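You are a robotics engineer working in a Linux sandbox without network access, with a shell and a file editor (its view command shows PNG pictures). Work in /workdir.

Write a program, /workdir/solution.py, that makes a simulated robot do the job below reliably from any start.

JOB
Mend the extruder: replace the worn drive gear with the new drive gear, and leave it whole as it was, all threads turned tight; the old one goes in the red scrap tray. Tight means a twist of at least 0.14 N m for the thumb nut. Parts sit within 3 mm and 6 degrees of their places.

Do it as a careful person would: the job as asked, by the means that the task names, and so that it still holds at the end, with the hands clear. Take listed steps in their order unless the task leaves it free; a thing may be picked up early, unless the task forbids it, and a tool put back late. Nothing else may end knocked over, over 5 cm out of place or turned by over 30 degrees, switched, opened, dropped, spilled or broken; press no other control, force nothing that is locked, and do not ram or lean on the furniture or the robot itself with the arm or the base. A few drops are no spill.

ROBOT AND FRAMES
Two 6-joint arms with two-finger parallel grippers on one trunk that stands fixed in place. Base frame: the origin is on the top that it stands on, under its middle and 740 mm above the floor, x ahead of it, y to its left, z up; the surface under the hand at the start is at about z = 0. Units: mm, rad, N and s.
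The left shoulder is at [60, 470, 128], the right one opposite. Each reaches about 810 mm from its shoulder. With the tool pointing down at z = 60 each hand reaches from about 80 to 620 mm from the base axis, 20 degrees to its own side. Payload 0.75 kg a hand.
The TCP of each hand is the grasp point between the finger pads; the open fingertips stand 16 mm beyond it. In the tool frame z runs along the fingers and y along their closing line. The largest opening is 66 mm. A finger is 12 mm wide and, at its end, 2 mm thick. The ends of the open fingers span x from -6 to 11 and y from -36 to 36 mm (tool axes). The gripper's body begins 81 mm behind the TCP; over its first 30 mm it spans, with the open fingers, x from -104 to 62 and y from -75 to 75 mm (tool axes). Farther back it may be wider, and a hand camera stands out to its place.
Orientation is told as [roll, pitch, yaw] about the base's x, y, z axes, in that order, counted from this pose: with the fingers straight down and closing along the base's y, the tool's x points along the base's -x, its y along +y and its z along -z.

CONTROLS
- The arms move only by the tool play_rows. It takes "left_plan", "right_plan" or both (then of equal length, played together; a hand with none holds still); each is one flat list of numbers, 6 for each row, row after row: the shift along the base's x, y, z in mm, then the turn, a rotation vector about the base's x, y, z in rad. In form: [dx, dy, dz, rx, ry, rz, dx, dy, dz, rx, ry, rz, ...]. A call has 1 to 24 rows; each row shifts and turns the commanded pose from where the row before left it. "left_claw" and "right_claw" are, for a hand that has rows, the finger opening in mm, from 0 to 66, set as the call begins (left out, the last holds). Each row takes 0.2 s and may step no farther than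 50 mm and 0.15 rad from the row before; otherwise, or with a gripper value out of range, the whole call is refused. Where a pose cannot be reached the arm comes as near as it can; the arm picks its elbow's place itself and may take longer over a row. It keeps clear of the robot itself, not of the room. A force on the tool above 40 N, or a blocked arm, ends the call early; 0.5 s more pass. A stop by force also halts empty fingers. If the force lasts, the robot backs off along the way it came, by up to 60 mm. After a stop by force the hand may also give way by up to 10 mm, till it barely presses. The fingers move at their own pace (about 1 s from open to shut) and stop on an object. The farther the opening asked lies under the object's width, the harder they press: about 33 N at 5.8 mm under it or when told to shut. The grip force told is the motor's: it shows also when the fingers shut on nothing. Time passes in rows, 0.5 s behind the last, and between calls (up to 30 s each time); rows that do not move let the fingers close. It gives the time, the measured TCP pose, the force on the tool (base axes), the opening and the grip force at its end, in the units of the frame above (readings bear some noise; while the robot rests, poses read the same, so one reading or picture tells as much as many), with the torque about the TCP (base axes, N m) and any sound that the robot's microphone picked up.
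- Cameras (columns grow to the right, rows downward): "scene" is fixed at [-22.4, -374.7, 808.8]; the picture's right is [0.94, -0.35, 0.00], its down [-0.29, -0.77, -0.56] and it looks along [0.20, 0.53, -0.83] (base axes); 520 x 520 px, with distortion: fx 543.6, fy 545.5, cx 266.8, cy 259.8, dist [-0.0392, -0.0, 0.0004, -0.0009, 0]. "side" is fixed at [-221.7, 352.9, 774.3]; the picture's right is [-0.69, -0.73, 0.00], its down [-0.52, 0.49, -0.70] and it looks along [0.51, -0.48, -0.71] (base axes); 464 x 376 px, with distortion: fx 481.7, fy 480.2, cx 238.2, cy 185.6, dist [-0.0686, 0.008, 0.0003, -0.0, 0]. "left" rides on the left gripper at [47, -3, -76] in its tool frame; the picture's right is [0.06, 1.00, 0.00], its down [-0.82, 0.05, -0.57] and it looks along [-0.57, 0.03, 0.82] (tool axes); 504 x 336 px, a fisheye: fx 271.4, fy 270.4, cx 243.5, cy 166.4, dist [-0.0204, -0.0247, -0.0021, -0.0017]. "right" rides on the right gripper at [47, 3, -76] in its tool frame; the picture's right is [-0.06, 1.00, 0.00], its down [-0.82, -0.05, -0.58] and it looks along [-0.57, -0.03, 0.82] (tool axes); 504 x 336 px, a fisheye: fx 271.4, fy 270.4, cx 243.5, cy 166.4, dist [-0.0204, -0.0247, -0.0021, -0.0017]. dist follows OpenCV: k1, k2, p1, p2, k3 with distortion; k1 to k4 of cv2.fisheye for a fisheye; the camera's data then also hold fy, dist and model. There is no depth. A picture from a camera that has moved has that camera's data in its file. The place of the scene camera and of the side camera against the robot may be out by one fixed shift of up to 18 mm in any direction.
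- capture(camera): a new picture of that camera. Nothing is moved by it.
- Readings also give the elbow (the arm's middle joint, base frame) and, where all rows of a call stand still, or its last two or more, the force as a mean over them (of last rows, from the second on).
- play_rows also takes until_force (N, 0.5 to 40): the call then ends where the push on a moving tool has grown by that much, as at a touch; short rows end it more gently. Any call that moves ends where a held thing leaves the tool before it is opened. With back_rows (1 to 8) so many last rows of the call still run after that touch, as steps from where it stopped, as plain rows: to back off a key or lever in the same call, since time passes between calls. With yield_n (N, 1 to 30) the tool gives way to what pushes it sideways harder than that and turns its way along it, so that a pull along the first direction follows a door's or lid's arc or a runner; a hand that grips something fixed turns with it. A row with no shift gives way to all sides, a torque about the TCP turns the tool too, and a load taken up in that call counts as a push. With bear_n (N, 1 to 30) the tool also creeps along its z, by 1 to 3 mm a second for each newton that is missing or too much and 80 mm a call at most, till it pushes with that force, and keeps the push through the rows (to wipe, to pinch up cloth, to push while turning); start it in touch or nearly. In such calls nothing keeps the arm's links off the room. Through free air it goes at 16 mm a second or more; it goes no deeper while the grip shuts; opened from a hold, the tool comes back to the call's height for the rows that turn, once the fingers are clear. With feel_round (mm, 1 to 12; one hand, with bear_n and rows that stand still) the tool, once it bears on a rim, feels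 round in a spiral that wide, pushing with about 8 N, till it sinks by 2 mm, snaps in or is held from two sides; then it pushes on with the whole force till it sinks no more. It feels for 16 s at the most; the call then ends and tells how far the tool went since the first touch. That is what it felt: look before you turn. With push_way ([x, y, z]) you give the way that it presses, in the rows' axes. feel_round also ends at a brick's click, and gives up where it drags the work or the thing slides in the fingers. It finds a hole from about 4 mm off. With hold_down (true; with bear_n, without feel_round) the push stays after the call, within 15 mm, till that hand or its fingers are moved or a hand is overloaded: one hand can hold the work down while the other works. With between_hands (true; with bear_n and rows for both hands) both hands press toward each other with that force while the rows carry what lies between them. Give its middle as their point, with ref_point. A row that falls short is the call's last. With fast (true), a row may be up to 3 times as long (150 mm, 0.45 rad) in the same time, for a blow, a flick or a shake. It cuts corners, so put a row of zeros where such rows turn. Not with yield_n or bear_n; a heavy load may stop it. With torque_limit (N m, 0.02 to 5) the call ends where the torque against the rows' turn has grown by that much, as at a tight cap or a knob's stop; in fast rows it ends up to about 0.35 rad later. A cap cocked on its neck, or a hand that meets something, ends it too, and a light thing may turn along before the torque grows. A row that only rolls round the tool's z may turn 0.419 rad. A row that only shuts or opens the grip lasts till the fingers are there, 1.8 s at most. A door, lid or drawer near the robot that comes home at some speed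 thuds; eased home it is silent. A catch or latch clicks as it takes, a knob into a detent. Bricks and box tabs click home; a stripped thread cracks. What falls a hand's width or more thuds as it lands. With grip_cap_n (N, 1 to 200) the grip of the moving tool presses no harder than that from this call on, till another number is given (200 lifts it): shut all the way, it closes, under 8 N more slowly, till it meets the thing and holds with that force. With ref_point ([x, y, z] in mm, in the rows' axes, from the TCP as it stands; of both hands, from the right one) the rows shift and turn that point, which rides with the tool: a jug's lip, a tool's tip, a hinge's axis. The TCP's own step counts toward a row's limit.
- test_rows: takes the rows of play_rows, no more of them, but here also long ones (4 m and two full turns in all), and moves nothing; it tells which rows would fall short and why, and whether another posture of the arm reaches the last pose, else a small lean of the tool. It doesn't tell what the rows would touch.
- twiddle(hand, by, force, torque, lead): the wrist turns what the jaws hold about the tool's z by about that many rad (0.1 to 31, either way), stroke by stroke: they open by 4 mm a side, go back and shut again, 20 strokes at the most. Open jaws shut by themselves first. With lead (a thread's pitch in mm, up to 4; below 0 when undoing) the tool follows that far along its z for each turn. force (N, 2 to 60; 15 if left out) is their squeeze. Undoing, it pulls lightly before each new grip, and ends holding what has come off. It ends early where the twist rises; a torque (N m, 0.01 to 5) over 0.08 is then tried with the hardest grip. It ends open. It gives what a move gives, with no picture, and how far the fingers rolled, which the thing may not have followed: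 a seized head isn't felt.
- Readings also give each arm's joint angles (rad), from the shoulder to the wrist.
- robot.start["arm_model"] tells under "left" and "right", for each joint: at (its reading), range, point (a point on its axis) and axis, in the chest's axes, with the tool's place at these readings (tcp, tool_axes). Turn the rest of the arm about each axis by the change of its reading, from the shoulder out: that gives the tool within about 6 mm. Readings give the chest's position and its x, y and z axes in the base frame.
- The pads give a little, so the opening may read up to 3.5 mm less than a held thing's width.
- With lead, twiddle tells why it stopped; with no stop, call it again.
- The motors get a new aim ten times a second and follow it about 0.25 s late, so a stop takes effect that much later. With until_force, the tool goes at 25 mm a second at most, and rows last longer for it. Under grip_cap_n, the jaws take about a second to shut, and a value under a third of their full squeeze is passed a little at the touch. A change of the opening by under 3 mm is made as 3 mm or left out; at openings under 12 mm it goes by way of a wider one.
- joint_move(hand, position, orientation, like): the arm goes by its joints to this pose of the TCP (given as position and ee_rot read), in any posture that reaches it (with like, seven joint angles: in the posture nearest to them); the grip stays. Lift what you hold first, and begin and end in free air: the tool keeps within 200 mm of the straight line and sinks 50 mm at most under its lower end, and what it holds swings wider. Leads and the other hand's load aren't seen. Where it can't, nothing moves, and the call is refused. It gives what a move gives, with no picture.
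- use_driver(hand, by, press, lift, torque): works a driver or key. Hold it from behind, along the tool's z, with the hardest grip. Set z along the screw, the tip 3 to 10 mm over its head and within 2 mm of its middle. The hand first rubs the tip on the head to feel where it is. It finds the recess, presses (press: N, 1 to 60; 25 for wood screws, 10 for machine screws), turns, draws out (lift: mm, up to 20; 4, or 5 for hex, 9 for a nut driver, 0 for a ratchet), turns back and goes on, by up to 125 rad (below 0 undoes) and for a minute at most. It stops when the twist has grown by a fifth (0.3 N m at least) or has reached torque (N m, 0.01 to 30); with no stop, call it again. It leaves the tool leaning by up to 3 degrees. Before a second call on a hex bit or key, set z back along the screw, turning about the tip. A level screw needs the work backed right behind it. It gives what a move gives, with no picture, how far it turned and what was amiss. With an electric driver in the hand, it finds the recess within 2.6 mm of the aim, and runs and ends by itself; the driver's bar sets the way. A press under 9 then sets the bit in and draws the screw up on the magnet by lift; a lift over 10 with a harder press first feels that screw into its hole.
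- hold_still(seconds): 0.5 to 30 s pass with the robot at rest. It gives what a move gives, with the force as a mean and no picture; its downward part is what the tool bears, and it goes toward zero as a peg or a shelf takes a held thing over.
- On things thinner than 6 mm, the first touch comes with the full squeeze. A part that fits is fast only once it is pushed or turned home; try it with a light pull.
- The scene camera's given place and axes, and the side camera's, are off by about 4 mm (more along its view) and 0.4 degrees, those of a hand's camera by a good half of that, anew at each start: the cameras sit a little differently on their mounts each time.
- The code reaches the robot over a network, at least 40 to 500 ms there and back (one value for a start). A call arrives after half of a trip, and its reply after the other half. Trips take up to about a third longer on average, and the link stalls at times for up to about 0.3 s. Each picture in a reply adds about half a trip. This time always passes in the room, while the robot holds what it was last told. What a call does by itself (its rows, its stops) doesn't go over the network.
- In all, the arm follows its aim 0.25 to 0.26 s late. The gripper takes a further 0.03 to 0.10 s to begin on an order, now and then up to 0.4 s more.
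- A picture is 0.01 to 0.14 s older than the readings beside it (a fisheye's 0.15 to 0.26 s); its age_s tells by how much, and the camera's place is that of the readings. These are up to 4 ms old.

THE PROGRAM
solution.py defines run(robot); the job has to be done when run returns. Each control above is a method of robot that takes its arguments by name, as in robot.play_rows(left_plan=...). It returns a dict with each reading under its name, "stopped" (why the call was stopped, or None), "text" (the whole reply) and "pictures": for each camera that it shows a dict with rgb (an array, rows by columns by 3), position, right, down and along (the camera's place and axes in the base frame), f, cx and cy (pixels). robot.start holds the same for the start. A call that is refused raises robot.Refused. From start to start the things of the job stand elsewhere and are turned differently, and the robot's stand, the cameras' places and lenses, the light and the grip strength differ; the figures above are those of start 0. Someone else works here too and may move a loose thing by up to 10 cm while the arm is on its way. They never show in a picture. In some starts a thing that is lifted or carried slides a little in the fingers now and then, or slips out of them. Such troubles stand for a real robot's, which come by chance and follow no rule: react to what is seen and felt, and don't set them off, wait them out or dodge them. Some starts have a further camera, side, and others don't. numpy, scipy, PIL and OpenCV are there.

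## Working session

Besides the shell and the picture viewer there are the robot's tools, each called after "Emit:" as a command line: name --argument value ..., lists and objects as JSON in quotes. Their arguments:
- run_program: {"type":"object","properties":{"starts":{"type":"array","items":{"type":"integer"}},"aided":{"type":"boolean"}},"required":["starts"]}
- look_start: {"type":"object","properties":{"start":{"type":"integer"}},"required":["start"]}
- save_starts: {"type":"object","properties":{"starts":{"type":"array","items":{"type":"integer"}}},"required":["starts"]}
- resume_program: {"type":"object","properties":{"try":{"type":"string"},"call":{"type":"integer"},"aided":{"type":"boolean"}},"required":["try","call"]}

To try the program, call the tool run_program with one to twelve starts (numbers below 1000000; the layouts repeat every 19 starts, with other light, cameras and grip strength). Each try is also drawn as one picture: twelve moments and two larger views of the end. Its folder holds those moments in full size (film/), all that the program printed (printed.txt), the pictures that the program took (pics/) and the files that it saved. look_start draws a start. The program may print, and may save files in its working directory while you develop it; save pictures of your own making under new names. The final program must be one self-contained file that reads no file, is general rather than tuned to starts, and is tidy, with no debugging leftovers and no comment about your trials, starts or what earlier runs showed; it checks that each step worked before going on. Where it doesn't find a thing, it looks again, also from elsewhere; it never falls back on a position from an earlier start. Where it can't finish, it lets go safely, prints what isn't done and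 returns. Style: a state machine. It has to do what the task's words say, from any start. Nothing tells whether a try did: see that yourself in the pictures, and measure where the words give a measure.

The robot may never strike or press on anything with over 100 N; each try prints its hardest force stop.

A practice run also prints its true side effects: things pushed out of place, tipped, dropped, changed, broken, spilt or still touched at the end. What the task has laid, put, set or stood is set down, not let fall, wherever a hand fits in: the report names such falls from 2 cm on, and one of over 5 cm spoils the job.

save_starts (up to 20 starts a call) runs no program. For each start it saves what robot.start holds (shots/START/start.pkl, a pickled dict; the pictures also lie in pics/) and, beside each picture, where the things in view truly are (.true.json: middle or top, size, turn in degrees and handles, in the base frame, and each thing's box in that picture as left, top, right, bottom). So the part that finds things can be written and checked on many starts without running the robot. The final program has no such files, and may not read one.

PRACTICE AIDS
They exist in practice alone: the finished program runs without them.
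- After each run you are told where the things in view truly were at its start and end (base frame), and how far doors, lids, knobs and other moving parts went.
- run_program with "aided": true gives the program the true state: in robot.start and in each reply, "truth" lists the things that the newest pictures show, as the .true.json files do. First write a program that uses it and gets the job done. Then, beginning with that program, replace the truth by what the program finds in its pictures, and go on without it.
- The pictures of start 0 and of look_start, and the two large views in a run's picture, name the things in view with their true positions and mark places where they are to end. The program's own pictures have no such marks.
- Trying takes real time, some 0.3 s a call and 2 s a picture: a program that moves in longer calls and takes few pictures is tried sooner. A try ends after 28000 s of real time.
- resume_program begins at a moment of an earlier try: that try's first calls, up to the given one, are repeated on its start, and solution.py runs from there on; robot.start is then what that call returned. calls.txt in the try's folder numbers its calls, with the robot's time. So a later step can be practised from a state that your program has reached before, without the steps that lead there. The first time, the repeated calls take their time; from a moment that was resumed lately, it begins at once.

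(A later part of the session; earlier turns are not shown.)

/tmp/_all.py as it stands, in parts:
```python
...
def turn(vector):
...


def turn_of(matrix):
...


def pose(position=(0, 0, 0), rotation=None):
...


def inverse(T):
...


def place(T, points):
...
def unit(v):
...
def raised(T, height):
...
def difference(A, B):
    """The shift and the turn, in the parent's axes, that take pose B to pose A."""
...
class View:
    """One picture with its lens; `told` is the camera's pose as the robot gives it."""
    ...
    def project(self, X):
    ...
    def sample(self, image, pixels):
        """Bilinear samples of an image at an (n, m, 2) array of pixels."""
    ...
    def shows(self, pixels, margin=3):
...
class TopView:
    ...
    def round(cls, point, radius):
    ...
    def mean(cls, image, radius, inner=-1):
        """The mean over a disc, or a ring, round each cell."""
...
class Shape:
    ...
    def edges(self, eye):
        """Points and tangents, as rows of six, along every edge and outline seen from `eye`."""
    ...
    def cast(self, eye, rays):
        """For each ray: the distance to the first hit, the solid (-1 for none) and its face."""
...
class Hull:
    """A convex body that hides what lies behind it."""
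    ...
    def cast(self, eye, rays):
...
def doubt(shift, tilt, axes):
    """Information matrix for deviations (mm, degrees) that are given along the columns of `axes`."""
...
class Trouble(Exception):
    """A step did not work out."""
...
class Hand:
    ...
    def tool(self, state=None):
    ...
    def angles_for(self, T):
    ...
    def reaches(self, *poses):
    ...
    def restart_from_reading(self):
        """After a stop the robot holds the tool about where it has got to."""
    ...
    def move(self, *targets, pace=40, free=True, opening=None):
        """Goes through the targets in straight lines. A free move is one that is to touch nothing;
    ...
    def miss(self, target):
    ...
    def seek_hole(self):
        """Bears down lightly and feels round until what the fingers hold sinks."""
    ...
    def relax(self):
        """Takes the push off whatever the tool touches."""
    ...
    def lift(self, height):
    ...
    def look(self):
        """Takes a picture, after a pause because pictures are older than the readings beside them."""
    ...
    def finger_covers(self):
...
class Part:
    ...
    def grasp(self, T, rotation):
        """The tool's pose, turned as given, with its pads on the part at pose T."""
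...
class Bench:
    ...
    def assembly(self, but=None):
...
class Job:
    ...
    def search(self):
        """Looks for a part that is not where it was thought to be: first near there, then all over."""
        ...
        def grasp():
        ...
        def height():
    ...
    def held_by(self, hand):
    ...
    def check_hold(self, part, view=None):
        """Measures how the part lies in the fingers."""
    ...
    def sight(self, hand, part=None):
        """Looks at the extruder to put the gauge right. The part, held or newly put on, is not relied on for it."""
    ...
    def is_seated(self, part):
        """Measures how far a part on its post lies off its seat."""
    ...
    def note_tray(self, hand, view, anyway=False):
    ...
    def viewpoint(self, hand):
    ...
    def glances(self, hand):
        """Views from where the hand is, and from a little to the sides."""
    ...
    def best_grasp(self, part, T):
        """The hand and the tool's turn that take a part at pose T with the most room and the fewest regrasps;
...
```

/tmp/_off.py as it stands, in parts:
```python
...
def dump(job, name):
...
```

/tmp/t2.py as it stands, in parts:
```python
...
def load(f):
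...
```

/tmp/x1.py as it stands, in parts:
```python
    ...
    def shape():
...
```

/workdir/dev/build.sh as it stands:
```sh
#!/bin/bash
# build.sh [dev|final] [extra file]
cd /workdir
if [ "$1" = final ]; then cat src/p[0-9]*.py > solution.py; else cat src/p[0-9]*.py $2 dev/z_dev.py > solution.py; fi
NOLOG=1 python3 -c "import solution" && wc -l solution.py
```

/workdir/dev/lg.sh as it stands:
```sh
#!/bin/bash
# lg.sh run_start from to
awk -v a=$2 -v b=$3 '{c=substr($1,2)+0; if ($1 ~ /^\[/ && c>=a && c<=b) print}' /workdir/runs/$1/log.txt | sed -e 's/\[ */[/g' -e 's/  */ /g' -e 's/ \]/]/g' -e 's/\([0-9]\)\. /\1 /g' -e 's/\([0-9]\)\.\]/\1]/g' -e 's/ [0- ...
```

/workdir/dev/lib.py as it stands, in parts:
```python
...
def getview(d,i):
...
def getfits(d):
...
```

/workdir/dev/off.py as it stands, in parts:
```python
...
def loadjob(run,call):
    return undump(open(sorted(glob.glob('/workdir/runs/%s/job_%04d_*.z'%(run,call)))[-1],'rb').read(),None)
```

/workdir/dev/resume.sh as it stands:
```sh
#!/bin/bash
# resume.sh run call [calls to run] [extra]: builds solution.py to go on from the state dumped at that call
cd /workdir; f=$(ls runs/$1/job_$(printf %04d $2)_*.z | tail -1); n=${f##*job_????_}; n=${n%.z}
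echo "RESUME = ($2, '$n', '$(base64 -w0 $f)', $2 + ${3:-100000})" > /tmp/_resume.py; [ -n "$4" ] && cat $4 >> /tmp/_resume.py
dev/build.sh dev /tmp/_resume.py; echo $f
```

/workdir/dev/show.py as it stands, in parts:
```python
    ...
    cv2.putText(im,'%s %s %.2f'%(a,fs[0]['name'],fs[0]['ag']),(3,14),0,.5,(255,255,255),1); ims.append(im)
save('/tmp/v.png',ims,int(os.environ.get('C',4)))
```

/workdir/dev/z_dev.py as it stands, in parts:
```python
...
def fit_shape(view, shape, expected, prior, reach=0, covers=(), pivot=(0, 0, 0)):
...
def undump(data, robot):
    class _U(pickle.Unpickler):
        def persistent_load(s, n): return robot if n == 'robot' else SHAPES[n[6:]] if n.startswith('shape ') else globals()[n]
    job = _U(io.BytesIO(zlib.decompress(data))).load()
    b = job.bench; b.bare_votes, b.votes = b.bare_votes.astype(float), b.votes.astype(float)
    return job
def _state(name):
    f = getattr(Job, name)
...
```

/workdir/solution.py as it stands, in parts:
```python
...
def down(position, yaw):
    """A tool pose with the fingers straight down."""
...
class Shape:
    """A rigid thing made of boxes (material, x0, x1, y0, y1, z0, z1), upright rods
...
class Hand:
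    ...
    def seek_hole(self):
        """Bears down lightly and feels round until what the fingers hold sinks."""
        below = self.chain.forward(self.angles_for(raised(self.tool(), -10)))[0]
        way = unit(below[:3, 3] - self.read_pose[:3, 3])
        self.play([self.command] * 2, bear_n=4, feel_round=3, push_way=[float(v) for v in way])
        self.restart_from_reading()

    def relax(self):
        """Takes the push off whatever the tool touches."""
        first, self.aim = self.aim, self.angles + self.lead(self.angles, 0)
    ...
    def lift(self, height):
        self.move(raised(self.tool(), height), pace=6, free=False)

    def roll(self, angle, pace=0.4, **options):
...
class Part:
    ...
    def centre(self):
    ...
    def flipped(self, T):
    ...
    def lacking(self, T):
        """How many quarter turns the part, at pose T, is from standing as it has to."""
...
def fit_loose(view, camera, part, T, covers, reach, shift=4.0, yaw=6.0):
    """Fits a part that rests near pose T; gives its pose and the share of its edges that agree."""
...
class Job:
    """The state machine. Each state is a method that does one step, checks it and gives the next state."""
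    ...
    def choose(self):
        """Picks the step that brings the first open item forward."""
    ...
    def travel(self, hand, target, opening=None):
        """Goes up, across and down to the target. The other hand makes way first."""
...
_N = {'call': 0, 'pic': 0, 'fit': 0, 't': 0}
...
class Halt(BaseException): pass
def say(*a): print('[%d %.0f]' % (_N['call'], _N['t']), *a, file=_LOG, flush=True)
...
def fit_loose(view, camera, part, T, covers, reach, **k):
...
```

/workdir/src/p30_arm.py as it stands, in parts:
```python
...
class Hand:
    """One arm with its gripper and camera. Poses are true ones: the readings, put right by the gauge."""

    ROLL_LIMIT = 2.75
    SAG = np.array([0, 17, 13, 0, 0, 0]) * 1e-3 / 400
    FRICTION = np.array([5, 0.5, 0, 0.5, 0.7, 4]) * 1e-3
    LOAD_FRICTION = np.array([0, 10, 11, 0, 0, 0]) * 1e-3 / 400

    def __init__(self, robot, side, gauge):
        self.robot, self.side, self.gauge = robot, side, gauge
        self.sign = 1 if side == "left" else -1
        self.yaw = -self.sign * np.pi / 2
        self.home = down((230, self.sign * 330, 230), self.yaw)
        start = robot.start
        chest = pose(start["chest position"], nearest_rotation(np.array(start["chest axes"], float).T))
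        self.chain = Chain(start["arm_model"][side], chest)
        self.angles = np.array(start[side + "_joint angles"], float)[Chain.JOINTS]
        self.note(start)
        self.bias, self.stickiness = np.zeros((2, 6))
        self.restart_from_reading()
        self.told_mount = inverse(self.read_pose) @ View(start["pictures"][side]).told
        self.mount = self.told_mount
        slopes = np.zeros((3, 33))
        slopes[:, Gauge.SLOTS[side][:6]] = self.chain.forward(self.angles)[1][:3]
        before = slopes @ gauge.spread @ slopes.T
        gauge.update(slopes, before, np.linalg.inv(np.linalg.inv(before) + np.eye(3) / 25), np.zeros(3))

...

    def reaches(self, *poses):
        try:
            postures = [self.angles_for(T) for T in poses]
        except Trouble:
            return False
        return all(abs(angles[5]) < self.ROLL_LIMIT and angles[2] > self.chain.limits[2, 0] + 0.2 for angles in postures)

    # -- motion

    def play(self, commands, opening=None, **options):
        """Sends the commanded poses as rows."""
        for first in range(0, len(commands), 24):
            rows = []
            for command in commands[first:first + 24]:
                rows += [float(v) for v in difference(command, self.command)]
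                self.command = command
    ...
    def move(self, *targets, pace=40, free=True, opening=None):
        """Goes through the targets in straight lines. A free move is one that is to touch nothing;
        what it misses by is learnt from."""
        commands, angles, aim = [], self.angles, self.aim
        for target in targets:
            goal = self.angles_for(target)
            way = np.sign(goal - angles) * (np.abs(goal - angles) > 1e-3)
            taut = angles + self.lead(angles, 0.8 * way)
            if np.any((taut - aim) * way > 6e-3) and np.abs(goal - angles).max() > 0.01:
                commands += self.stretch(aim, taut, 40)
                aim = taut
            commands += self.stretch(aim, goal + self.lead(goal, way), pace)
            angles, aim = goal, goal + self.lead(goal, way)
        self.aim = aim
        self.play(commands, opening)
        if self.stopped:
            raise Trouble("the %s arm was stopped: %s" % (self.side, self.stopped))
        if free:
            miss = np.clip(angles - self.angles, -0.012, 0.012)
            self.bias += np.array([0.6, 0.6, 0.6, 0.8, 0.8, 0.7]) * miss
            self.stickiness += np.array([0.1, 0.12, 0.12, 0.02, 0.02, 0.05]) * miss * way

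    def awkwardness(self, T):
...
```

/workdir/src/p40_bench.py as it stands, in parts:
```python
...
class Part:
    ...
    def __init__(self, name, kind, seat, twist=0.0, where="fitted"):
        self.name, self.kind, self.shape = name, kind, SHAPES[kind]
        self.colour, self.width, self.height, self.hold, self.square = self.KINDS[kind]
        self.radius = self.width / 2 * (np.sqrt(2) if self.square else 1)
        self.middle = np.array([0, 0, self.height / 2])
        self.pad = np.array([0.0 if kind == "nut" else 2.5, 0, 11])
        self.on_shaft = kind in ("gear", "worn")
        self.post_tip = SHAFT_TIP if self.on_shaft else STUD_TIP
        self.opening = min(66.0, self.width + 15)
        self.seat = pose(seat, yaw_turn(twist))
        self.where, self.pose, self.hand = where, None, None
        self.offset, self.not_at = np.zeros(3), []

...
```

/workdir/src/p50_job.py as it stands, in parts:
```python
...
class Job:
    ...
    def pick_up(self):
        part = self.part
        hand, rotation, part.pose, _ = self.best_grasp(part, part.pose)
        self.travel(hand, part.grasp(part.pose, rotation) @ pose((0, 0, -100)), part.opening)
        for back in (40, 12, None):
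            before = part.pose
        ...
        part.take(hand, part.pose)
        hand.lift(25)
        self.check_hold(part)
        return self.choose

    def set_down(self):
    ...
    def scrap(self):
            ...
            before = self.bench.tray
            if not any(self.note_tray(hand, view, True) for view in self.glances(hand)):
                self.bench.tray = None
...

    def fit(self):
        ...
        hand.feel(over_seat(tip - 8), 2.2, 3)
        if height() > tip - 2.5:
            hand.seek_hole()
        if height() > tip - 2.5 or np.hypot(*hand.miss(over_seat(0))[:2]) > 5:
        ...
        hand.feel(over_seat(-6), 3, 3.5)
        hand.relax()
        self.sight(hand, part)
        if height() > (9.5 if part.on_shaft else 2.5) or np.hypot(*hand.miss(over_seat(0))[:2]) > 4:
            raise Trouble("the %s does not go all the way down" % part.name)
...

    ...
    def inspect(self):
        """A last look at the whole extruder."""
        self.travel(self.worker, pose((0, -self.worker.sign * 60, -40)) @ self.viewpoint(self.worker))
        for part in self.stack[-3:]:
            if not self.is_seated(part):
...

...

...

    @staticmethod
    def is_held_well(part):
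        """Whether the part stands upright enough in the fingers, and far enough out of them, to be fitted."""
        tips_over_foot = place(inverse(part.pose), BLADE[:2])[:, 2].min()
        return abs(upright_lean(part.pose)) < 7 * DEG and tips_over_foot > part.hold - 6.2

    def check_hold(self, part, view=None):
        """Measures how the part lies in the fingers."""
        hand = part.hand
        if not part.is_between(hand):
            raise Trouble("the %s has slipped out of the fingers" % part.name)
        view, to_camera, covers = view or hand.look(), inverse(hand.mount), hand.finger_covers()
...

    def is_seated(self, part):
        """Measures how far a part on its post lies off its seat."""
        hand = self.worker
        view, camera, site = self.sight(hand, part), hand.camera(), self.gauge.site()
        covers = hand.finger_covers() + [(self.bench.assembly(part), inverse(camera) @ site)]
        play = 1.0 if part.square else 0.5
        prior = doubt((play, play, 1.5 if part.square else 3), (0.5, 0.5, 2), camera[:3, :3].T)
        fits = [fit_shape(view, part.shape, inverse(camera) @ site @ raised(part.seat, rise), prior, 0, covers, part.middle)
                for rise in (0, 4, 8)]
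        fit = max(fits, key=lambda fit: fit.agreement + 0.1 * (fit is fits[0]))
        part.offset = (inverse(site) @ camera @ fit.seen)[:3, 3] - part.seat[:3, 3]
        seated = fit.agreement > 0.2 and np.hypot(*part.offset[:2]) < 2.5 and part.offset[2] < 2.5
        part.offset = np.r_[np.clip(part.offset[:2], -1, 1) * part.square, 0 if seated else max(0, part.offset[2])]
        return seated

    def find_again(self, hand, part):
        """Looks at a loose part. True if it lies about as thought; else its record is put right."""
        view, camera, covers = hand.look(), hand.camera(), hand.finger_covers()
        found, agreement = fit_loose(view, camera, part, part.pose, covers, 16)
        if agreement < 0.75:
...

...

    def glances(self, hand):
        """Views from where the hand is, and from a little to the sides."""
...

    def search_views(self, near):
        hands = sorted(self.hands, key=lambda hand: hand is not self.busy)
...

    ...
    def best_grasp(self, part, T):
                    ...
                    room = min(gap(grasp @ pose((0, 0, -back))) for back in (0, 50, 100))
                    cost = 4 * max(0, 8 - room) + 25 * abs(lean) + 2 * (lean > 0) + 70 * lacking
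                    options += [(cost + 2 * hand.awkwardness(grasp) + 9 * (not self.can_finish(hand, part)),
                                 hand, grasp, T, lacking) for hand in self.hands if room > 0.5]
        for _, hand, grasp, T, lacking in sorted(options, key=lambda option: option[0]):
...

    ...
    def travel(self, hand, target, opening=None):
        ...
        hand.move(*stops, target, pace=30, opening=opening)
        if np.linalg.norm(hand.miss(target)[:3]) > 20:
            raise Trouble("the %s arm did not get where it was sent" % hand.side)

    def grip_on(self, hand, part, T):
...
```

```bash
cd /workdir; cp -r src /tmp/src_021; cat > dev/ed.py <<'E'
def rep(f,a,b,n=1):
    f='/workdir/'+f if '/' in f else [p for p in __import__('glob').glob('/workdir/src/'+f+'*')][0]
    s=open(f).read(); assert s.count(a)==n,(f,s.count(a),a[:60]); open(f,'w').write(s.replace(a,b))
def between(f,a,z,b):
    f='/workdir/'+f if '/' in f else [p for p in __import__('glob').glob('/workdir/src/'+f+'*')][0]
    s=open(f).read(); assert s.count(a)==1,(f,s.count(a),a[:60]); i=s.index(a); j=s.index(z,i+1) if z else len(s); open(f,'w').write(s[:i]+b+s[j:])
E
python3 - <<'E'
import sys; sys.path.insert(0,'dev')
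from ed import *
rep('p30',"    ROLL_LIMIT = 2.75\n","    ROLL_LIMIT = 2.75\n    POSTURES = np.array([(-3.0, 3.0), (-1.8, 1.2), (0.24, 2.9), (-1.7, 1.7), (0.5, 2.15), (-ROLL_LIMIT, ROLL_LIMIT)])\n")
rep('p30',"""        self.bias, self.stickiness = np.zeros((2, 6))
        self.restart""","""        self.bias, self.stickiness = np.zeros((2, 6))
        self.unreached = []
        self.restart""")
between('p30',"    def reaches(self","    # -- motion",'''    def reaches(self, *poses):
        """Whether the arm takes these poses clear of its joints' ends and of a straight wrist, and has not failed at them."""
        misses = [difference(T, failed) for T in poses for failed in self.unreached]
        if any(np.linalg.norm(miss[:3]) < 45 and np.linalg.norm(miss[3:]) < 0.2 for miss in misses):
            return False
        try:
            postures = np.array([self.angles_for(T) for T in poses])
        except Trouble:
            return False
        return np.all((postures > self.POSTURES[:, 0]) & (postures < self.POSTURES[:, 1]))

''')
rep('p30',"""            raise Trouble("the %s arm was stopped: %s" % (self.side, self.stopped))
""","""            raise Trouble("the %s arm was stopped: %s" % (self.side, self.stopped))
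        if np.linalg.norm(self.miss(targets[-1]) / (22, 22, 22, 0.15, 0.15, 0.15)) > 1:
            self.unreached.append(targets[-1])
            self.restart_from_reading()
            raise Trouble("the %s arm did not get where it was sent" % self.side)
""")
rep('p50',"""        if np.linalg.norm(hand.miss(target)[:3]) > 20:
            raise Trouble("the %s arm did not get where it was sent" % hand.side)
""","")
rep('p50',"""            hand.relax()
            part = self.held_by(hand)""","""            hand.relax()
            hand.in_step = False
            part = self.held_by(hand)""")
rep('p50',"        if height() > tip - 2.5:\n            hand.seek_hole()","        if height() > tip - (5.5 if part.on_shaft else 2.5):\n            hand.seek_hole()")
rep('p50',"@ self.viewpoint(self.worker))\n        for part","@ self.viewpoint(self.worker), 66)\n        for part")
between('p50',"    def is_seated(self","    def find_again",'''    def is_seated(self, part):
        """Measures how far a part on its post lies off its seat."""
        hand = self.worker
        for _ in self.standpoints(hand):
            view, camera, site = self.sight(hand, part), hand.camera(), self.gauge.site()
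            covers = hand.finger_covers() + [(self.bench.assembly(part), inverse(camera) @ site)]
            play = 1.0 if part.square else 0.5
            prior = doubt((play, play, 1.5 if part.square else 3), (0.5, 0.5, 2), camera[:3, :3].T)
            fits = [fit_shape(view, part.shape, inverse(camera) @ site @ raised(part.seat, rise), prior, 0, covers, part.middle)
                    for rise in (0, 4, 8)]
            fit = max(fits, key=lambda fit: fit.agreement + 0.1 * (fit is fits[0]))
            if fit.agreement > 0.4:
                break
        part.offset = (inverse(site) @ camera @ fit.seen)[:3, 3] - part.seat[:3, 3]
        seated = fit.agreement > 0.2 and np.hypot(*part.offset[:2]) < 2.5 and part.offset[2] < 2.5
        part.offset = np.r_[np.clip(part.offset[:2], -1, 1) * part.square, 0 if seated else max(0, part.offset[2])]
        return seated

''')
between('p50',"    def glances(self","    def search_views",'''    @staticmethod
    def standpoints(hand):
        """Halts where the hand is, and then a little farther back to either side."""
        start = hand.tool()
        yield
        for step in ((25, 0, -20), (-25, 0, -20)):
            if hand.reaches(start @ pose(step)):
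                hand.move(start @ pose((0, 0, step[2])), start @ pose(step))
                yield

''')
rep('p50',"self.note_tray(hand, view, True) for view in self.glances(hand))","self.note_tray(hand, hand.look(), True) for _ in self.standpoints(hand))")
rep('p40',"self.offset, self.not_at = np.zeros(3), []","self.offset, self.not_at, self.tried = np.zeros(3), [], []")
rep('p50',"""        hand, rotation, part.pose, _ = self.best_grasp(part, part.pose)
""","""        hand, rotation, part.pose, _ = self.best_grasp(part, part.pose)
        part.tried.append(rotation)
""")
rep('p50',"""        hand.lift(25)
        self.check_hold(part)
""","""        hand.lift(25)
        self.check_hold(part)
        part.tried = []
""")
rep('p50',"""+ 70 * lacking
""","""+ 70 * lacking
                    cost += 6 * sum(np.linalg.norm(turn_of(grasp[:3, :3] @ tried.T)) < 0.2 for tried in part.tried)
""")
rep('dev/z_dev.py',"    return job\n","    for h in job.hands: h.__dict__.setdefault('unreached', [])\n    for p in b.parts: p.__dict__.setdefault('tried', [])\n    return job\n")
E
dev/build.sh dev; grep STATE runs/021_start9/log.txt | sed -e 's/STATE//' -e "s/[(',)]//g" -e 's/ [0-9]*\]//' | tr -d '[' | tr '\n' ';' | cut -c1-1400; echo; W=125 dev/lg.sh 021_start10 1088 1097
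```

```text
1976 solution.py
0  prepare None;8  locate None;25  survey None;56  unscrew thumb nut fitted;154  set_down thumb nut held;170  unscrew thumb nut fitted;260  set_down thumb nut held;276  lift_off fan fitted;296  set_down fan held;310  lift_off spacer fitted;331  set_down spacer held;346  lift_off spacer fitted;373  set_down spacer held;387  lift_off heat sink fitted;410  set_down heat sink held;428  lift_off worn gear fitted;447  scrap worn gear held;464  pick_up new gear loose;482  fit new gear held;514  check_seat new gear askew;516  pick_up heat sink loose;535  fit heat sink held;554  check_seat heat sink askew;557  pick_up spacer loose;574  fit spacer held;589  recover spacer held;595  fit spacer held;613  check_seat spacer askew;616  pick_up spacer loose;634  fit spacer held;656  check_seat spacer askew;659  pick_up fan loose;675  fit fan held;704  check_seat fan askew;706  pick_up thumb nut loose;722  fit thumb nut held;739  screw_on thumb nut started;814  check_seat thumb nut askew;817  pick_up thumb nut loose;833  fit thumb nut held;846  screw_on thumb nut started;922  check_seat thumb nut askew;925  inspect thumb nut fitted;932  finish thumb nut fitted;

1088 seek went [-0.15 -1.06 -4.84] F [-2.2 1.2 8.7]
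1088 STATE screw_on ('thumb nut', 'started')
1089 move l screw_on [273 61.5 109.6] miss [0 0 -0.9 -0 -0 0.1] F [0 -0.6 10.7] op 19.4
1090 roll 2.31 got 2.29 {'pace': 0.3, 'torque_limit': 0.12} at [273.1 60.5 109.6] F [0.2 -1.8 11.8] M [0.11 0.14 0.01] op 19.
1091 grip 36.1 -> 36.5 0.0 F [-0.1 -0.6 1.1]
1092 move l lift [272.7 63 110.6] miss [-4.3 -1.1 8.8 0.9 1.9 -0.3] F [1.1 -3.1 -0.4] op 36.5
1093 roll -5.47 got -5.45 {'torque_limit': 0.35} at [277.4 62.9 103.7] F [2.2 -4.2 0.1] M [0.02 0.02 0.01] op 36.5
1095 fit 183 frame ag 0.77 n 890 moved [0.1 -0.8 -0.4 0.1 -0.1 0]
1096 move l settle [273.2 61.3 110.4] miss [-3.2 -1.4 9.4 1.6 1.2 -0.2] F [-0.5 2.9 1.6] op 36.1
1096 TROUBLE screw_on Trouble something holds the left arm back
1096 STATE recover ('thumb nut', 'started')
```

```bash
cd /workdir; for f in runs/02[01]*/log.txt runs/015*/log.txt; do grep -B1 -A2 'seek went' $f | grep -v '^--\|STATE\|TROUBLE' | sed -e 's/\[ */[/g' -e 's/  */ /g' -e 's/ \]/]/g' -e 's/STOPPED stopped in row . ([a-z]* hand)//' -e 's/miss \(\[[^ ]* [^ ]* [^ ]*\)[^]]*\]/miss \1]/' -e 's/^\[[0-9 ]*\]//' -e 's/move . //' -e 's/op .*//' -e 's/; the comm.*//' | cut -c1-75 | tr '\n' '|'; echo; done | grep . | cut -c1-560 | head -12
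```

```text
 feel [135.4 1. 109.7] miss [0.1 0.3 -3.8] F [-0.1 0.8 5.7] | seek went [-0.46 -1.71 -4.66] F [0.8 4.1 5.1]| screw_on [134.9 -1. 107.8] miss [0. 0.1 -1.] F [2. 4.6 6.9] |
 feel [273.2 61.6 112.4] miss [0.1 -0.9 -3.1] F [-1. -0.8 4.8] | seek went [-0.15 -1.06 -4.84] F [-2.2 1.2 8.7]| screw_on [273. 61.5 109.6] miss [0. 0. -0.9] F [0. -0.6 10.7] |
 : it sank and bears again, or is held from two sides| seek went [-0.44 -1.97 -4.69] F [0. 0.1 -1.5]| screw_on [240.9 96.9 110.1] miss [0. -0. -1.] F [-0.6 2.9 8.3] |
 : it sank and bears again, or is held from two sides| seek went [-1.59 2.34 -5.15] F [0.8 0.1 -3.2]| screw_on [132.2 99.6 111.] miss [0. -0. -0.9] F [-0.7 0.8 6.6] | : it sank and bears again, or is held from two sides| seek went [-0.19 1.55 -4.77] F [0.2 0.5 1.1]| screw_on [132.5 98.4 109.5] miss [0. 0. -1.] F [-0.4 0.4 9.4] |
 : it sank and bears again, or is held from two sides| seek went [-1.56 -0.14 -30.77] F [-0.2 1.3 2.6]| feel [277.7 -36.9 79.7] miss [0.8 0.3 -2.3] F [-1.5 -5. 3.1] | feel [277.7 -36.9 77.3] miss [0.8 0.3 -4.6] F [-0.4 -1.3 12.6] | : it sank and bears again, or is held from two sides| seek went [-2.23 -2.63 -5.22] F [-0.4 0.2 -0.4]| screw_on [237. -1.2 107.4] miss [-0. -0. -0.9] F [0.6 1.1 4.2] |
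 : it sank and bears again, or is held from two sides| seek went [-0.86 1.42 -5.02] F [0. -0.7 0.3]| screw_on [173. 56.2 109.2] miss [0. -0.1 -1.] F [-0.3 -0.6 6.1] | : it sank and bears again, or is held from two sides| seek went [1.02 2.12 -4.74] F [1. 0. 2.8]| screw_on [134.4 95.9 109.9] miss [0. 0. -1.] F [-0.2 1.9 7.7] |
 : it sank and bears again, or is held from two sides| seek went [-1.7 1.93 -5.02] F [-1. 0.2 0.9]| screw_on [136.2 50. 108.8] miss [-0. -0. -1.] F [0.3 -0.5 5.9] |
 : it sank and bears again, or is held from two sides| seek went [-1.35 -2.08 -42.61] F [-0.1 0.2 3.7]| feel [253.7 -63.2 68.8] miss [0.7 0.7 -2.7] F [-2.8 -7.2 6.1] | feel [253.7 -63.2 66.5] miss [0.6 0.7 -4.9] F [-1.4 -5. 11.6] | : it sank and bears again, or is held from two sides| seek went [2.83 3.03 -30.36] F [0.5 1. 5.]| : it sank and bears again, or is held from two sides| seek went [-0.78 -1.49 -30.96] F [0.9 -0.9 1.6]| feel [273.6 -84.2 79.8] miss [0.1 1. -2.4] F [-2. -4.3 9.] | feel [273.6 -84.2 77.3] miss [0.1 1. -4.8] F [-2.1 -1.9 13.2] | : 
```

```bash
cd /workdir; python3 - <<'E'
import sys; sys.path.insert(0,'dev')
from ed import *
rep('p30',"""push_way=[float(v) for v in way])
        self.restart_from_reading()
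""","""push_way=[float(v) for v in way])
        if not self.stopped:
            self.play([pose(way * depth) @ self.command for depth in (2, 4, 6)], until_force=1)
        self.restart_from_reading()
""")
rep('p30',"""        self.move(raised(self.tool(), height), pace=6, free=False)
""","""        target = raised(self.tool(), height)
        self.move(target, pace=6, free=False)
        if self.miss(target)[2] > 5 and self.force[2] > -5:
            self.restart_from_reading()
            self.move(target, pace=6, free=False)
""")
E
cat > dev/x_flip.py <<'E'

def _flip_shape(s, h):
    return Shape([(m, a, b, -d, -c, h - f, h - e) for m, a, b, c, d, e, f in s.boxes], [(m, x, -y, r, h - f, h - e) for m, x, y, r, e, f in s.rods],
                 [(m, x, -y, r, h - z) for m, x, y, r, z in s.marks], s.spacing)
def _xchoose(s):
    while KINDS:
        p = next(p for p in s.bench.parts if p.kind == KINDS[0]); s.part = p
        if not hasattr(p, 'xf'):
            p.xf = 1; p.shape = _flip_shape(p.shape, p.height); p.pose = p.flipped(p.pose)
        if p.where == 'lost': return s.search
        if p.where == 'held': return s.set_down
        say('X', p.kind, 'lacking', p.lacking(p.pose), p.centre(), p.pose[:3, 2]); print('X', _N['call'], p.kind, 'lacking', p.lacking(p.pose))
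        h = s.worker
        for z, off, yaw in ((150, 60, 0), (80, 15, 0), (60, 0, 0.9)):
            s.travel(h, down((*(p.centre()[:2] + (0, h.sign * off)), z + p.centre()[2]), h.yaw + yaw), 66); v = h.look()
            r = fit_loose(v, h.camera(), p, p.pose, h.finger_covers(), 16)
            say('XT', [(t['name'], t['centre'], t.get('yaw'), t.get('tilt')) for t in v.picture['truth'] if p.kind in t['name'] and 'worn' not in t['name']])
        if p.lacking(p.pose): return s.pick_up
        KINDS.pop(0)
    raise Halt()
Job.choose = _xchoose; Job.choose.__name__ = 'choose'
E
(echo "KINDS=['gear','nut','fan','sink']"; cat dev/x_flip.py) > /tmp/x.py; dev/resume.sh 021_start9 464 900 /tmp/x.py; sed -i "s/^RESUME = (464, 'pick_up'/RESUME = (464, 'choose'/" solution.py
```

```text
2005 solution.py
runs/021_start9/job_0464_pick_up.z
```

Emit:
resume_program --try "021_start9" --call 464 --aided true

```text
start 9: the program ran to its end; ended at 1465 s after 448 calls; force stops 0; side effects: none; picture: runs/022_start9/film.png
truly, at the start (base frame, mm): new drive gear middle [323.0, -27.0, 9.0], turned -42.0 degrees; heat sink middle [255.0, -70.0, 58.0], turned -90.0 degrees; spacer middle [275.0, -90.0, 69.0], turned -90.0 degrees; cooling fan middle [255.0, -70.0, 80.0], turned -90.0 degrees; thumb nut middle [275.0, -90.0, 93.0], turned -90.0 degrees; thumb nut middle [235.0, -50.0, 93.0], turned -90.0 degrees; red scrap tray top [136.0, -236.0, 4.0], turned -110.0 degrees; scrap tray middle [136.0, -236.0, 14.0], turned -110.0 degrees; extruder leaflet middle [496.0, 20.0, 133.0], turned -84.0 degrees
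truly, at the end (base frame, mm): new drive gear middle [270.0, -173.0, 9.0], turned 114.0 degrees; heat sink middle [161.0, 57.0, 6.0], turned 178.0 degrees; spacer middle [197.0, -327.0, 6.0], turned -91.0 degrees; spacer middle [138.0, -125.0, 6.0], turned -90.0 degrees; cooling fan middle [329.0, -267.0, 6.0], turned -2.0 degrees; thumb nut middle [271.0, -315.0, 7.0], turned 112.0 degrees; thumb nut middle [233.0, -220.0, 7.0], turned 177.0 degrees; worn drive gear middle [136.0, -233.0, 13.0], turned -52.0 degrees; red scrap tray top [136.0, -236.0, 4.0], turned -110.0 degrees; scrap tray middle [136.0, -236.0, 14.0], turned -110.0 degrees; extruder leaflet middle [496.0, 20.0, 133.0], turned -84.0 degrees
X 464 gear lacking 2
X 505 gear lacking 1
X 553 gear lacking 0
X 563 nut lacking 2
X 606 nut lacking 1
X 649 nut lacking 0
X 659 fan lacking 2
X 705 fan lacking 1
X 750 fan lacking 0
X 760 sink lacking 2
X 806 sink lacking 2
X 849 sink lacking 1
X 902 sink lacking 0
```

```bash
cd /workdir; grep -B1 'XT' runs/022_start9/log.txt | grep -v '^--' | sed -e 's/  */ /g' -e 's/moved.*//' -e "s/'[a-z ]*', //g" | paste - - | awk 'NR%3==2' | cut -c1-170; python3 - <<'E'
import re
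L=open('/workdir/runs/022_start9/log.txt').read().split('\n')
n=[re.search(r'fit (\d+)',L[i-1]).group(1) for i,l in enumerate(L) if ' XT ' in l]
print(n); open('/tmp/n.txt','w').write(' '.join(n))
E
cat > dev/crops.py <<'E'
"""crops.py run fits: plain crops round logged fits"""
from lib import *
d=glob.glob('/workdir/runs/'+sys.argv[1]+'*')[0]; F=getfits(d); S=int(os.environ.get('S',170)); ims=[]
for a in sys.argv[2:]:
    f=F[int(a)-1]; v=getview(d,f['id']); px=v.project(place(f['seen'],f['shape'].edges(np.zeros(3))[:,:3])); c=(px.min(0)+px.max(0))/2; r=np.ptp(px,axis=0).max()/2*1.2+3
    M=np.array([[-S/2/r,0,S/2+c[0]*S/2/r],[0,-S/2/r,S/2+c[1]*S/2/r]]); im=cv2.warpAffine((255*(v.rgb/255)**.8).astype('uint8'),M,(S,S),flags=cv2.INTER_CUBIC)
    cv2.putText(im,'%s %.2f'%(a,f['ag']),(2,11),0,.4,(255,255,0),1); ims.append(im)
C=int(os.environ.get('C',9)); ims+=[0*ims[0]]*(-len(ims)%C)
cv2.imwrite('/tmp/v.png',np.vstack([np.hstack(ims[i:i+C]) for i in range(0,len(ims),C)])[:,:,::-1])
E
S=140 C=9 python3 dev/crops.py 022_start9 $(cat /tmp/n.txt)
```

```text
[470 659] fit 2 other ag 0.95 n 153 	[470 659] XT [([323.0, -27.0, 9.0], -42.0, 0)]
[514 748] fit 11 other ag 0.91 n 136 	[514 748] XT [([198.0, -150.0, 7.0], -134.0, 90)]
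[560 830] fit 20 other ag 0.96 n 135 	[560 830] XT [([270.0, -173.0, 9.0], 114.0, 180)]
[569 845] fit 23 other ag 0.96 n 114 	[569 845] XT [([220.0, -281.0, 7.0], -162.0, 0), ([233.0, -220.0, 7.0], 177.0, 0)]
[613 925] fit 34 other ag 0.97 n 117 	[613 925] XT [([270.0, -315.0, 10.0], 179.0, 90), ([233.0, -220.0, 7.0], 177.0, 0)]
[656 998] fit 46 other ag 0.90 n 120 	[656 998] XT [([271.0, -315.0, 7.0], 112.0, 180), ([233.0, -220.0, 7.0], 177.0, 0)]
[665 1014] fit 49 other ag 0.87 n 334 	[665 1014] XT [([304.0, -245.0, 6.0], -90.0, 0)]
[712 1100] fit 58 other ag 0.91 n 383 	[712 1100] XT [([329.0, -253.0, 25.0], -45.0, 90)]
[757 1180] fit 67 other ag 0.79 n 223 	[757 1180] XT [([329.0, -267.0, 6.0], -2.0, 180)]
[767 1199] fit 70 other ag 0.90 n 219 	[767 1199] XT [([162.0, 33.0, 6.0], -90.0, 0)]
[812 1268] fit 79 other ag 0.83 n 268 	[812 1268] XT [([162.0, 7.0, 6.0], -136.0, 0)]
[858 1371] fit 90 other ag 0.57 n 204 	[858 1371] XT [([163.0, 54.0, 25.0], 173.0, 90)]
[909 1458] fit 100 other ag 0.75 n 179 	[909 1458] XT [([161.0, 57.0, 6.0], 178.0, 180)]
['1', '2', '3', '10', '11', '12', '19', '20', '21', '22', '23', '24', '33', '34', '35', '45', '46', '47', '48', '49', '50', '57', '58', '59', '66', '67', '68', '69', '70', '71', '78', '79', '80', '89', '90', '91', '99', '100', '101']
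```

View /tmp/v.png

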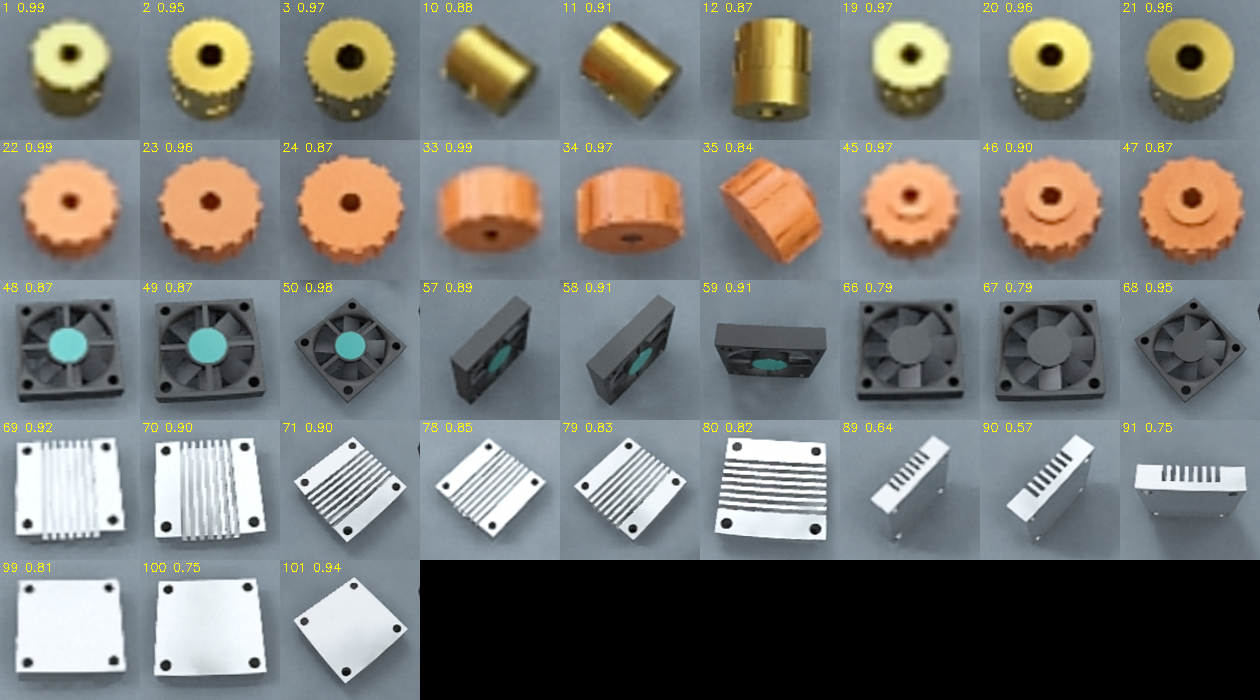

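```bash
cd /workdir; cat > /tmp/c1.py <<'E'
import sys; sys.path.insert(0,'/workdir/dev')
from lib import *
H={'gear':18,'nut':14.1,'fan':11,'sink':12}
def kind(f):
    m=f['shape'].materials[0]; return {'gold':'gear','orange':'nut','metal':'sink'}.get(m,'fan' if m=='black' and f['shape'].boxes else None)
D=[]
for d in sorted(glob.glob('/workdir/runs/02[012]_*'))+sorted(glob.glob('/workdir/runs/015_*')):
    for i,f in enumerate(getfits(d)):
        k=kind(f)
        if k and f['name']!='frame' and f['reach']==16 and f['ag']>0.45:
            v=getview(d,f['id']); C=v.told@f['seen']; c=place(C,[0,0,H[k]/2])
            tr=[t for t in v.picture['truth'] or [] if k in t['name'] and 'worn' not in t['name']]
            if not tr: continue
            t=min(tr,key=lambda t:np.linalg.norm(np.array(t['centre'])-c))
            seen=f['seen']
            if f['name']=='other': seen=seen@pose((0,0,H[k]/2),turn((np.pi,0,0)))@pose((0,0,-H[k]/2))
            elif t['tilt']>150: seen=seen@pose((0,0,H[k]/2),turn((np.pi,0,0)))@pose((0,0,-H[k]/2))
            D.append(dict(run=d[14:],fit=i+1,id=f['id'],kind=k,seen=seen,tilt=t['tilt'],covers=f['covers'],ag=f['ag'],pic={a:b for a,b in v.picture.items() if a!='truth'}))
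pickle.dump([{**x,'covers':[(c.planes,w) for c,w in x['covers']]} for x in D],open('/tmp/faces.pkl','wb'))
from collections import Counter
print(Counter((x['kind'],round(x['tilt']/90)) for x in D))
import json
print([ [t['tilt'] for t in json.load(open(glob.glob('/workdir/shots/%d/pics/*scene.true.json'%n)[0])) if 'new' in t['name']] for n in range(19)])
E
python3 /tmp/c1.py
cat > /tmp/c2.py <<'E'
import sys; sys.path.insert(0,'/workdir/dev')
from lib import *
D=pickle.load(open('/tmp/faces.pkl','rb')); rows=[]
for x in D:
    if x['kind']!='gear' or x['tilt']>10: continue
    v=View(x['pic']); dist=np.linalg.norm(place(x['seen'],[0,0,18]))
    if dist>115: continue
    a=np.arange(256)*2*np.pi/256; P=np.stack(np.broadcast_arrays(np.cos(a)*np.arange(7,8.3,.3)[:,None],np.sin(a)*np.arange(7,8.3,.3)[:,None],18.),-1)
    s=v.sample(v.rgb,v.project(place(x['seen'],P.reshape(-1,3))).reshape(P.shape[:2]+(2,))).mean(0)
    F=np.linalg.norm(np.abs(np.fft.rfft(s,axis=0)),axis=1)/128; rows.append(F[14:34])
print(np.arange(14,34)); print(np.mean(rows,0).round(1))
E
python3 /tmp/c2.py
```

```text
Counter({('nut', 0): 120, ('gear', 0): 98, ('sink', 0): 76, ('fan', 0): 68, ('gear', 1): 12, ('sink', 1): 9, ('sink', 2): 6, ('nut', 1): 6, ('fan', 1): 6, ('gear', 2): 3, ('nut', 2): 3, ('fan', 2): 3})
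[14 15 16 17 18 19 20 21 22 23 24 25 26 27 28 29 30 31 32 33]
[1.2 1.1 1.1 1.1 1.  1.2 1.2 1.2 1.4 1.1 2.2 2.2 7.2 4.3 1.4 1.  0.9 0.6 0.7 0.6]Traceback (most recent call last):
  File "/tmp/c1.py", line 23, in <module>
    print([ [t['tilt'] for t in json.load(open(glob.glob('/workdir/shots/%d/pics/*scene.true.json'%n)[0])) if 'new' in t['name']] for n in range(19)])
                                                                                                                       ~^^^^^^^^
TypeError: string indices must be integers, not 'str'
```

```bash
cd /workdir; cat > /tmp/c3.py <<'E'
import sys; sys.path.insert(0,'/workdir/dev')
from lib import *
D=pickle.load(open('/tmp/faces.pkl','rb'))
H={'gear':18,'nut':14.1,'fan':11,'sink':12}
def hull(p): h=Hull.__new__(Hull); h.planes=p; return h
def patch(view,face,x,y,covers,image=None):
    P=np.stack(np.broadcast_arrays(x,y,0.0),-1); X=place(face,P.reshape(-1,3)); px=view.project(X); ok=view.shows(px)
    for c,w in covers:
        l=inverse(w); ok&=c.cast(l[:3,3],unit(X)@l[:3,:3].T)[0]>np.linalg.norm(X,axis=1)
    return view.sample(view.rgb if image is None else image,px.reshape(P.shape[:2]+(2,))),ok.reshape(P.shape[:2])
R={}
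for x in D:
    k=x['kind']; v=View(x['pic']); seen=x['seen']; cov=[(hull(p),w) for p,w in x['covers']]
    top=-unit(place(seen,[0,0,H[k]/2]))@seen[:3,2]; face=seen@pose((0,0,H[k])) if top>0 else seen@pose((0,0,0),turn((np.pi,0,0)))
    dist=np.linalg.norm(face[:3,3]); cos=-unit(face[:3,3])@face[:3,2]
    if cos<0.5: continue
    a=np.arange(208)*2*np.pi/208
    ring=lambda r,**kw: patch(v,face,np.cos(a)*np.array(r)[:,None],np.sin(a)*np.array(r)[:,None],cov,**kw)
    if k=='gear':
        s,ok=ring([6,7.2,7.5,7.8,8.1,9.5]); ok=ok.all(0); rim=s[1:5].mean(0); rim=rim-ndimage.uniform_filter1d(rim,8,axis=0,mode='wrap')
        z=ndimage.gaussian_filter1d(rim*np.exp(26j*a)[:,None],12,axis=0,mode='wrap'); A=np.linalg.norm(z,axis=1); C=np.linalg.norm(s[0]-s[5],axis=1)
        val=100*np.median(A[ok])/np.median(C[ok])
    elif k=='nut':
        s,ok=ring(np.arange(3.6,8,.4)); l=np.log(s.mean(2)+10); val=100*np.percentile(np.ptp(l,axis=0)[ok.all(0)],85)
    elif k=='fan':
        s,ok=ring([2,4,6],image=v.colours['teal']); l=np.log(ring([2,4,6])[0]+10); val=100*np.median((l[...,1]-l[...,0])[ok])
    else:
        g=np.arange(-12,12.1,.5); s,ok=patch(v,face,g[:,None],g[None],cov); l=np.log(s.mean(2)+10)
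        val=100*max(np.std(p-ndimage.gaussian_filter1d(p,4)) for p in (l.mean(0),l.mean(1)))
        if top>0 and x['tilt']<10: R.setdefault('dir',[]).append(np.std(l.mean(1))>np.std(l.mean(0)))
    R.setdefault((k,'top' if top>0 else 'bottom','lying' if 45<x['tilt']<135 else 'flat','near' if dist<95 else 'mid' if dist<135 else 'far'),[]).append(round(float(val),1))
print(np.mean(R.pop('dir')))
for key in sorted(R): r=sorted(R[key]); print(key,len(r),r if len(r)<8 else (r[:3],np.median(r),r[-3:]))
E
python3 /tmp/c3.py
```

```text
0.958904109589041
('fan', 'bottom', 'flat', 'far') 2 [5.3, 5.5]
('fan', 'bottom', 'flat', 'mid') 1 [4.4]
('fan', 'bottom', 'lying', 'far') 1 [4.5]
('fan', 'bottom', 'lying', 'mid') 2 [4.2, 5.2]
('fan', 'top', 'flat', 'far') 27 ([63.0, 63.2, 64.1], np.float64(78.0), [84.0, 86.7, 88.0])
('fan', 'top', 'flat', 'mid') 41 ([57.9, 57.9, 59.6], np.float64(75.1), [83.2, 84.4, 86.0])
('gear', 'bottom', 'flat', 'far') 2 [0.3, 0.5]
('gear', 'bottom', 'flat', 'mid') 1 [0.6]
('gear', 'top', 'flat', 'far') 38 ([0.2, 0.3, 0.3], np.float64(0.9), [2.7, 3.1, 3.8])
('gear', 'top', 'flat', 'mid') 60 ([0.5, 0.9, 1.1], np.float64(2.55), [5.7, 6.4, 6.9])
('gear', 'top', 'lying', 'far') 1 [0.2]
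('gear', 'top', 'lying', 'mid') 2 [0.4, 0.5]
('nut', 'bottom', 'flat', 'far') 2 [39.8, 55.5]
('nut', 'bottom', 'flat', 'mid') 1 [51.9]
('nut', 'top', 'flat', 'far') 43 ([1.2, 1.3, 1.5], np.float64(2.6), [4.7, 5.6, 5.6])
('nut', 'top', 'flat', 'mid') 77 ([1.4, 1.7, 1.7], np.float64(4.4), [21.8, 26.3, 32.2])
('sink', 'bottom', 'flat', 'far') 4 [0.1, 0.2, 1.0, 5.8]
('sink', 'bottom', 'flat', 'mid') 5 [0.2, 0.5, 0.9, 8.1, 9.5]
('sink', 'bottom', 'lying', 'far') 1 [0.4]
('sink', 'bottom', 'lying', 'mid') 2 [0.3, 0.4]
('sink', 'top', 'flat', 'far') 27 ([2.3, 4.0, 4.9], np.float64(11.7), [26.4, 26.7, 29.3])
('sink', 'top', 'flat', 'mid') 46 ([7.8, 11.4, 11.6], np.float64(20.950000000000003), [34.4, 42.8, 43.7])
```

```bash
cd /workdir; cat > /tmp/c4.py <<'E'
exec(open('/tmp/c3.py').read().split('R={}')[0])
out=[];ims=[]
for x in D:
    if x['kind']!='gear': continue
    v=View(x['pic']); seen=x['seen']; dist=np.linalg.norm(place(seen,[0,0,9]))
    if dist>135: continue
    eye=inverse(seen)[:3,3]; a0=np.arctan2(eye[1],eye[0]); a=a0+np.arange(-36,37)*2*np.pi/208
    e=[];U=[]
    for zs in (np.arange(1,7.6,.5),np.arange(10.5,17.1,.5)):
        P=np.stack(np.broadcast_arrays(7.6*np.cos(a),7.6*np.sin(a),zs[:,None]),-1)
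        s=v.sample(v.rgb,v.project(place(seen,P.reshape(-1,3))).reshape(P.shape[:2]+(2,))); l=np.log(s[...,:2].mean(2)+20)
        hp=l-ndimage.gaussian_filter1d(l,2.5,axis=1); e.append(np.abs(hp).mean())
    out.append((round(np.log(e[1]/e[0]),2),x['run'],x['fit'],round(x['tilt']),int(dist),round(np.degrees(np.arctan2(np.hypot(*eye[:2]),eye[2]-9))),x,v))
out.sort(key=lambda o:o[0])
print([o[0] for o in out if o[3]<10]); print([o[:6] for o in out if o[3]>10])
for o in [o for o in out if o[3]<10][:9]+[o for o in out if o[3]>10][:9]:
    x,v=o[-2:]; c=v.project(place(x['seen'],[0,0,9]))[0]; S=140; r=36
    im=cv2.warpAffine((255*(v.rgb/255)**.7).astype('uint8'),np.array([[-S/2/r,0,S/2+c[0]*S/2/r],[0,-S/2/r,S/2+c[1]*S/2/r]]),(S,S),flags=cv2.INTER_CUBIC)
    cv2.putText(im,'%s %s t%d'%(o[1].replace('start',''),o[0],o[3]),(2,11),0,.38,(255,255,255),1); ims.append(im)
ims+=[0*ims[0]]*(-len(ims)%9); cv2.imwrite('/tmp/v.png',np.vstack([np.hstack(ims[i:i+9]) for i in range(0,len(ims),9)])[:,:,::-1])
E
python3 /tmp/c4.py | sed 's/np.float[0-9]*//g; s/[()]//g' | cut -c1-900
```

```text
[-0.19, -0.18, -0.02, 0.01, 0.07, 0.16, 0.22, 0.29, 0.3, 0.31, 0.31, 0.34, 0.38, 0.44, 0.48, 0.5, 0.51, 0.51, 0.53, 0.54, 0.58, 0.59, 0.63, 0.65, 0.67, 0.68, 0.82, 0.87, 0.89, 0.89, 0.93, 0.93, 0.94, 1.08, 1.09, 1.34]
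[-0.3, '021_start10', 69, 90, 108, 90, -0.05, '021_start10', 75, 90, 109, 15, 0.54, '022_start9', 15, 90, 105, 105, 0.55, '022_start9', 14, 90, 133, 109]
```

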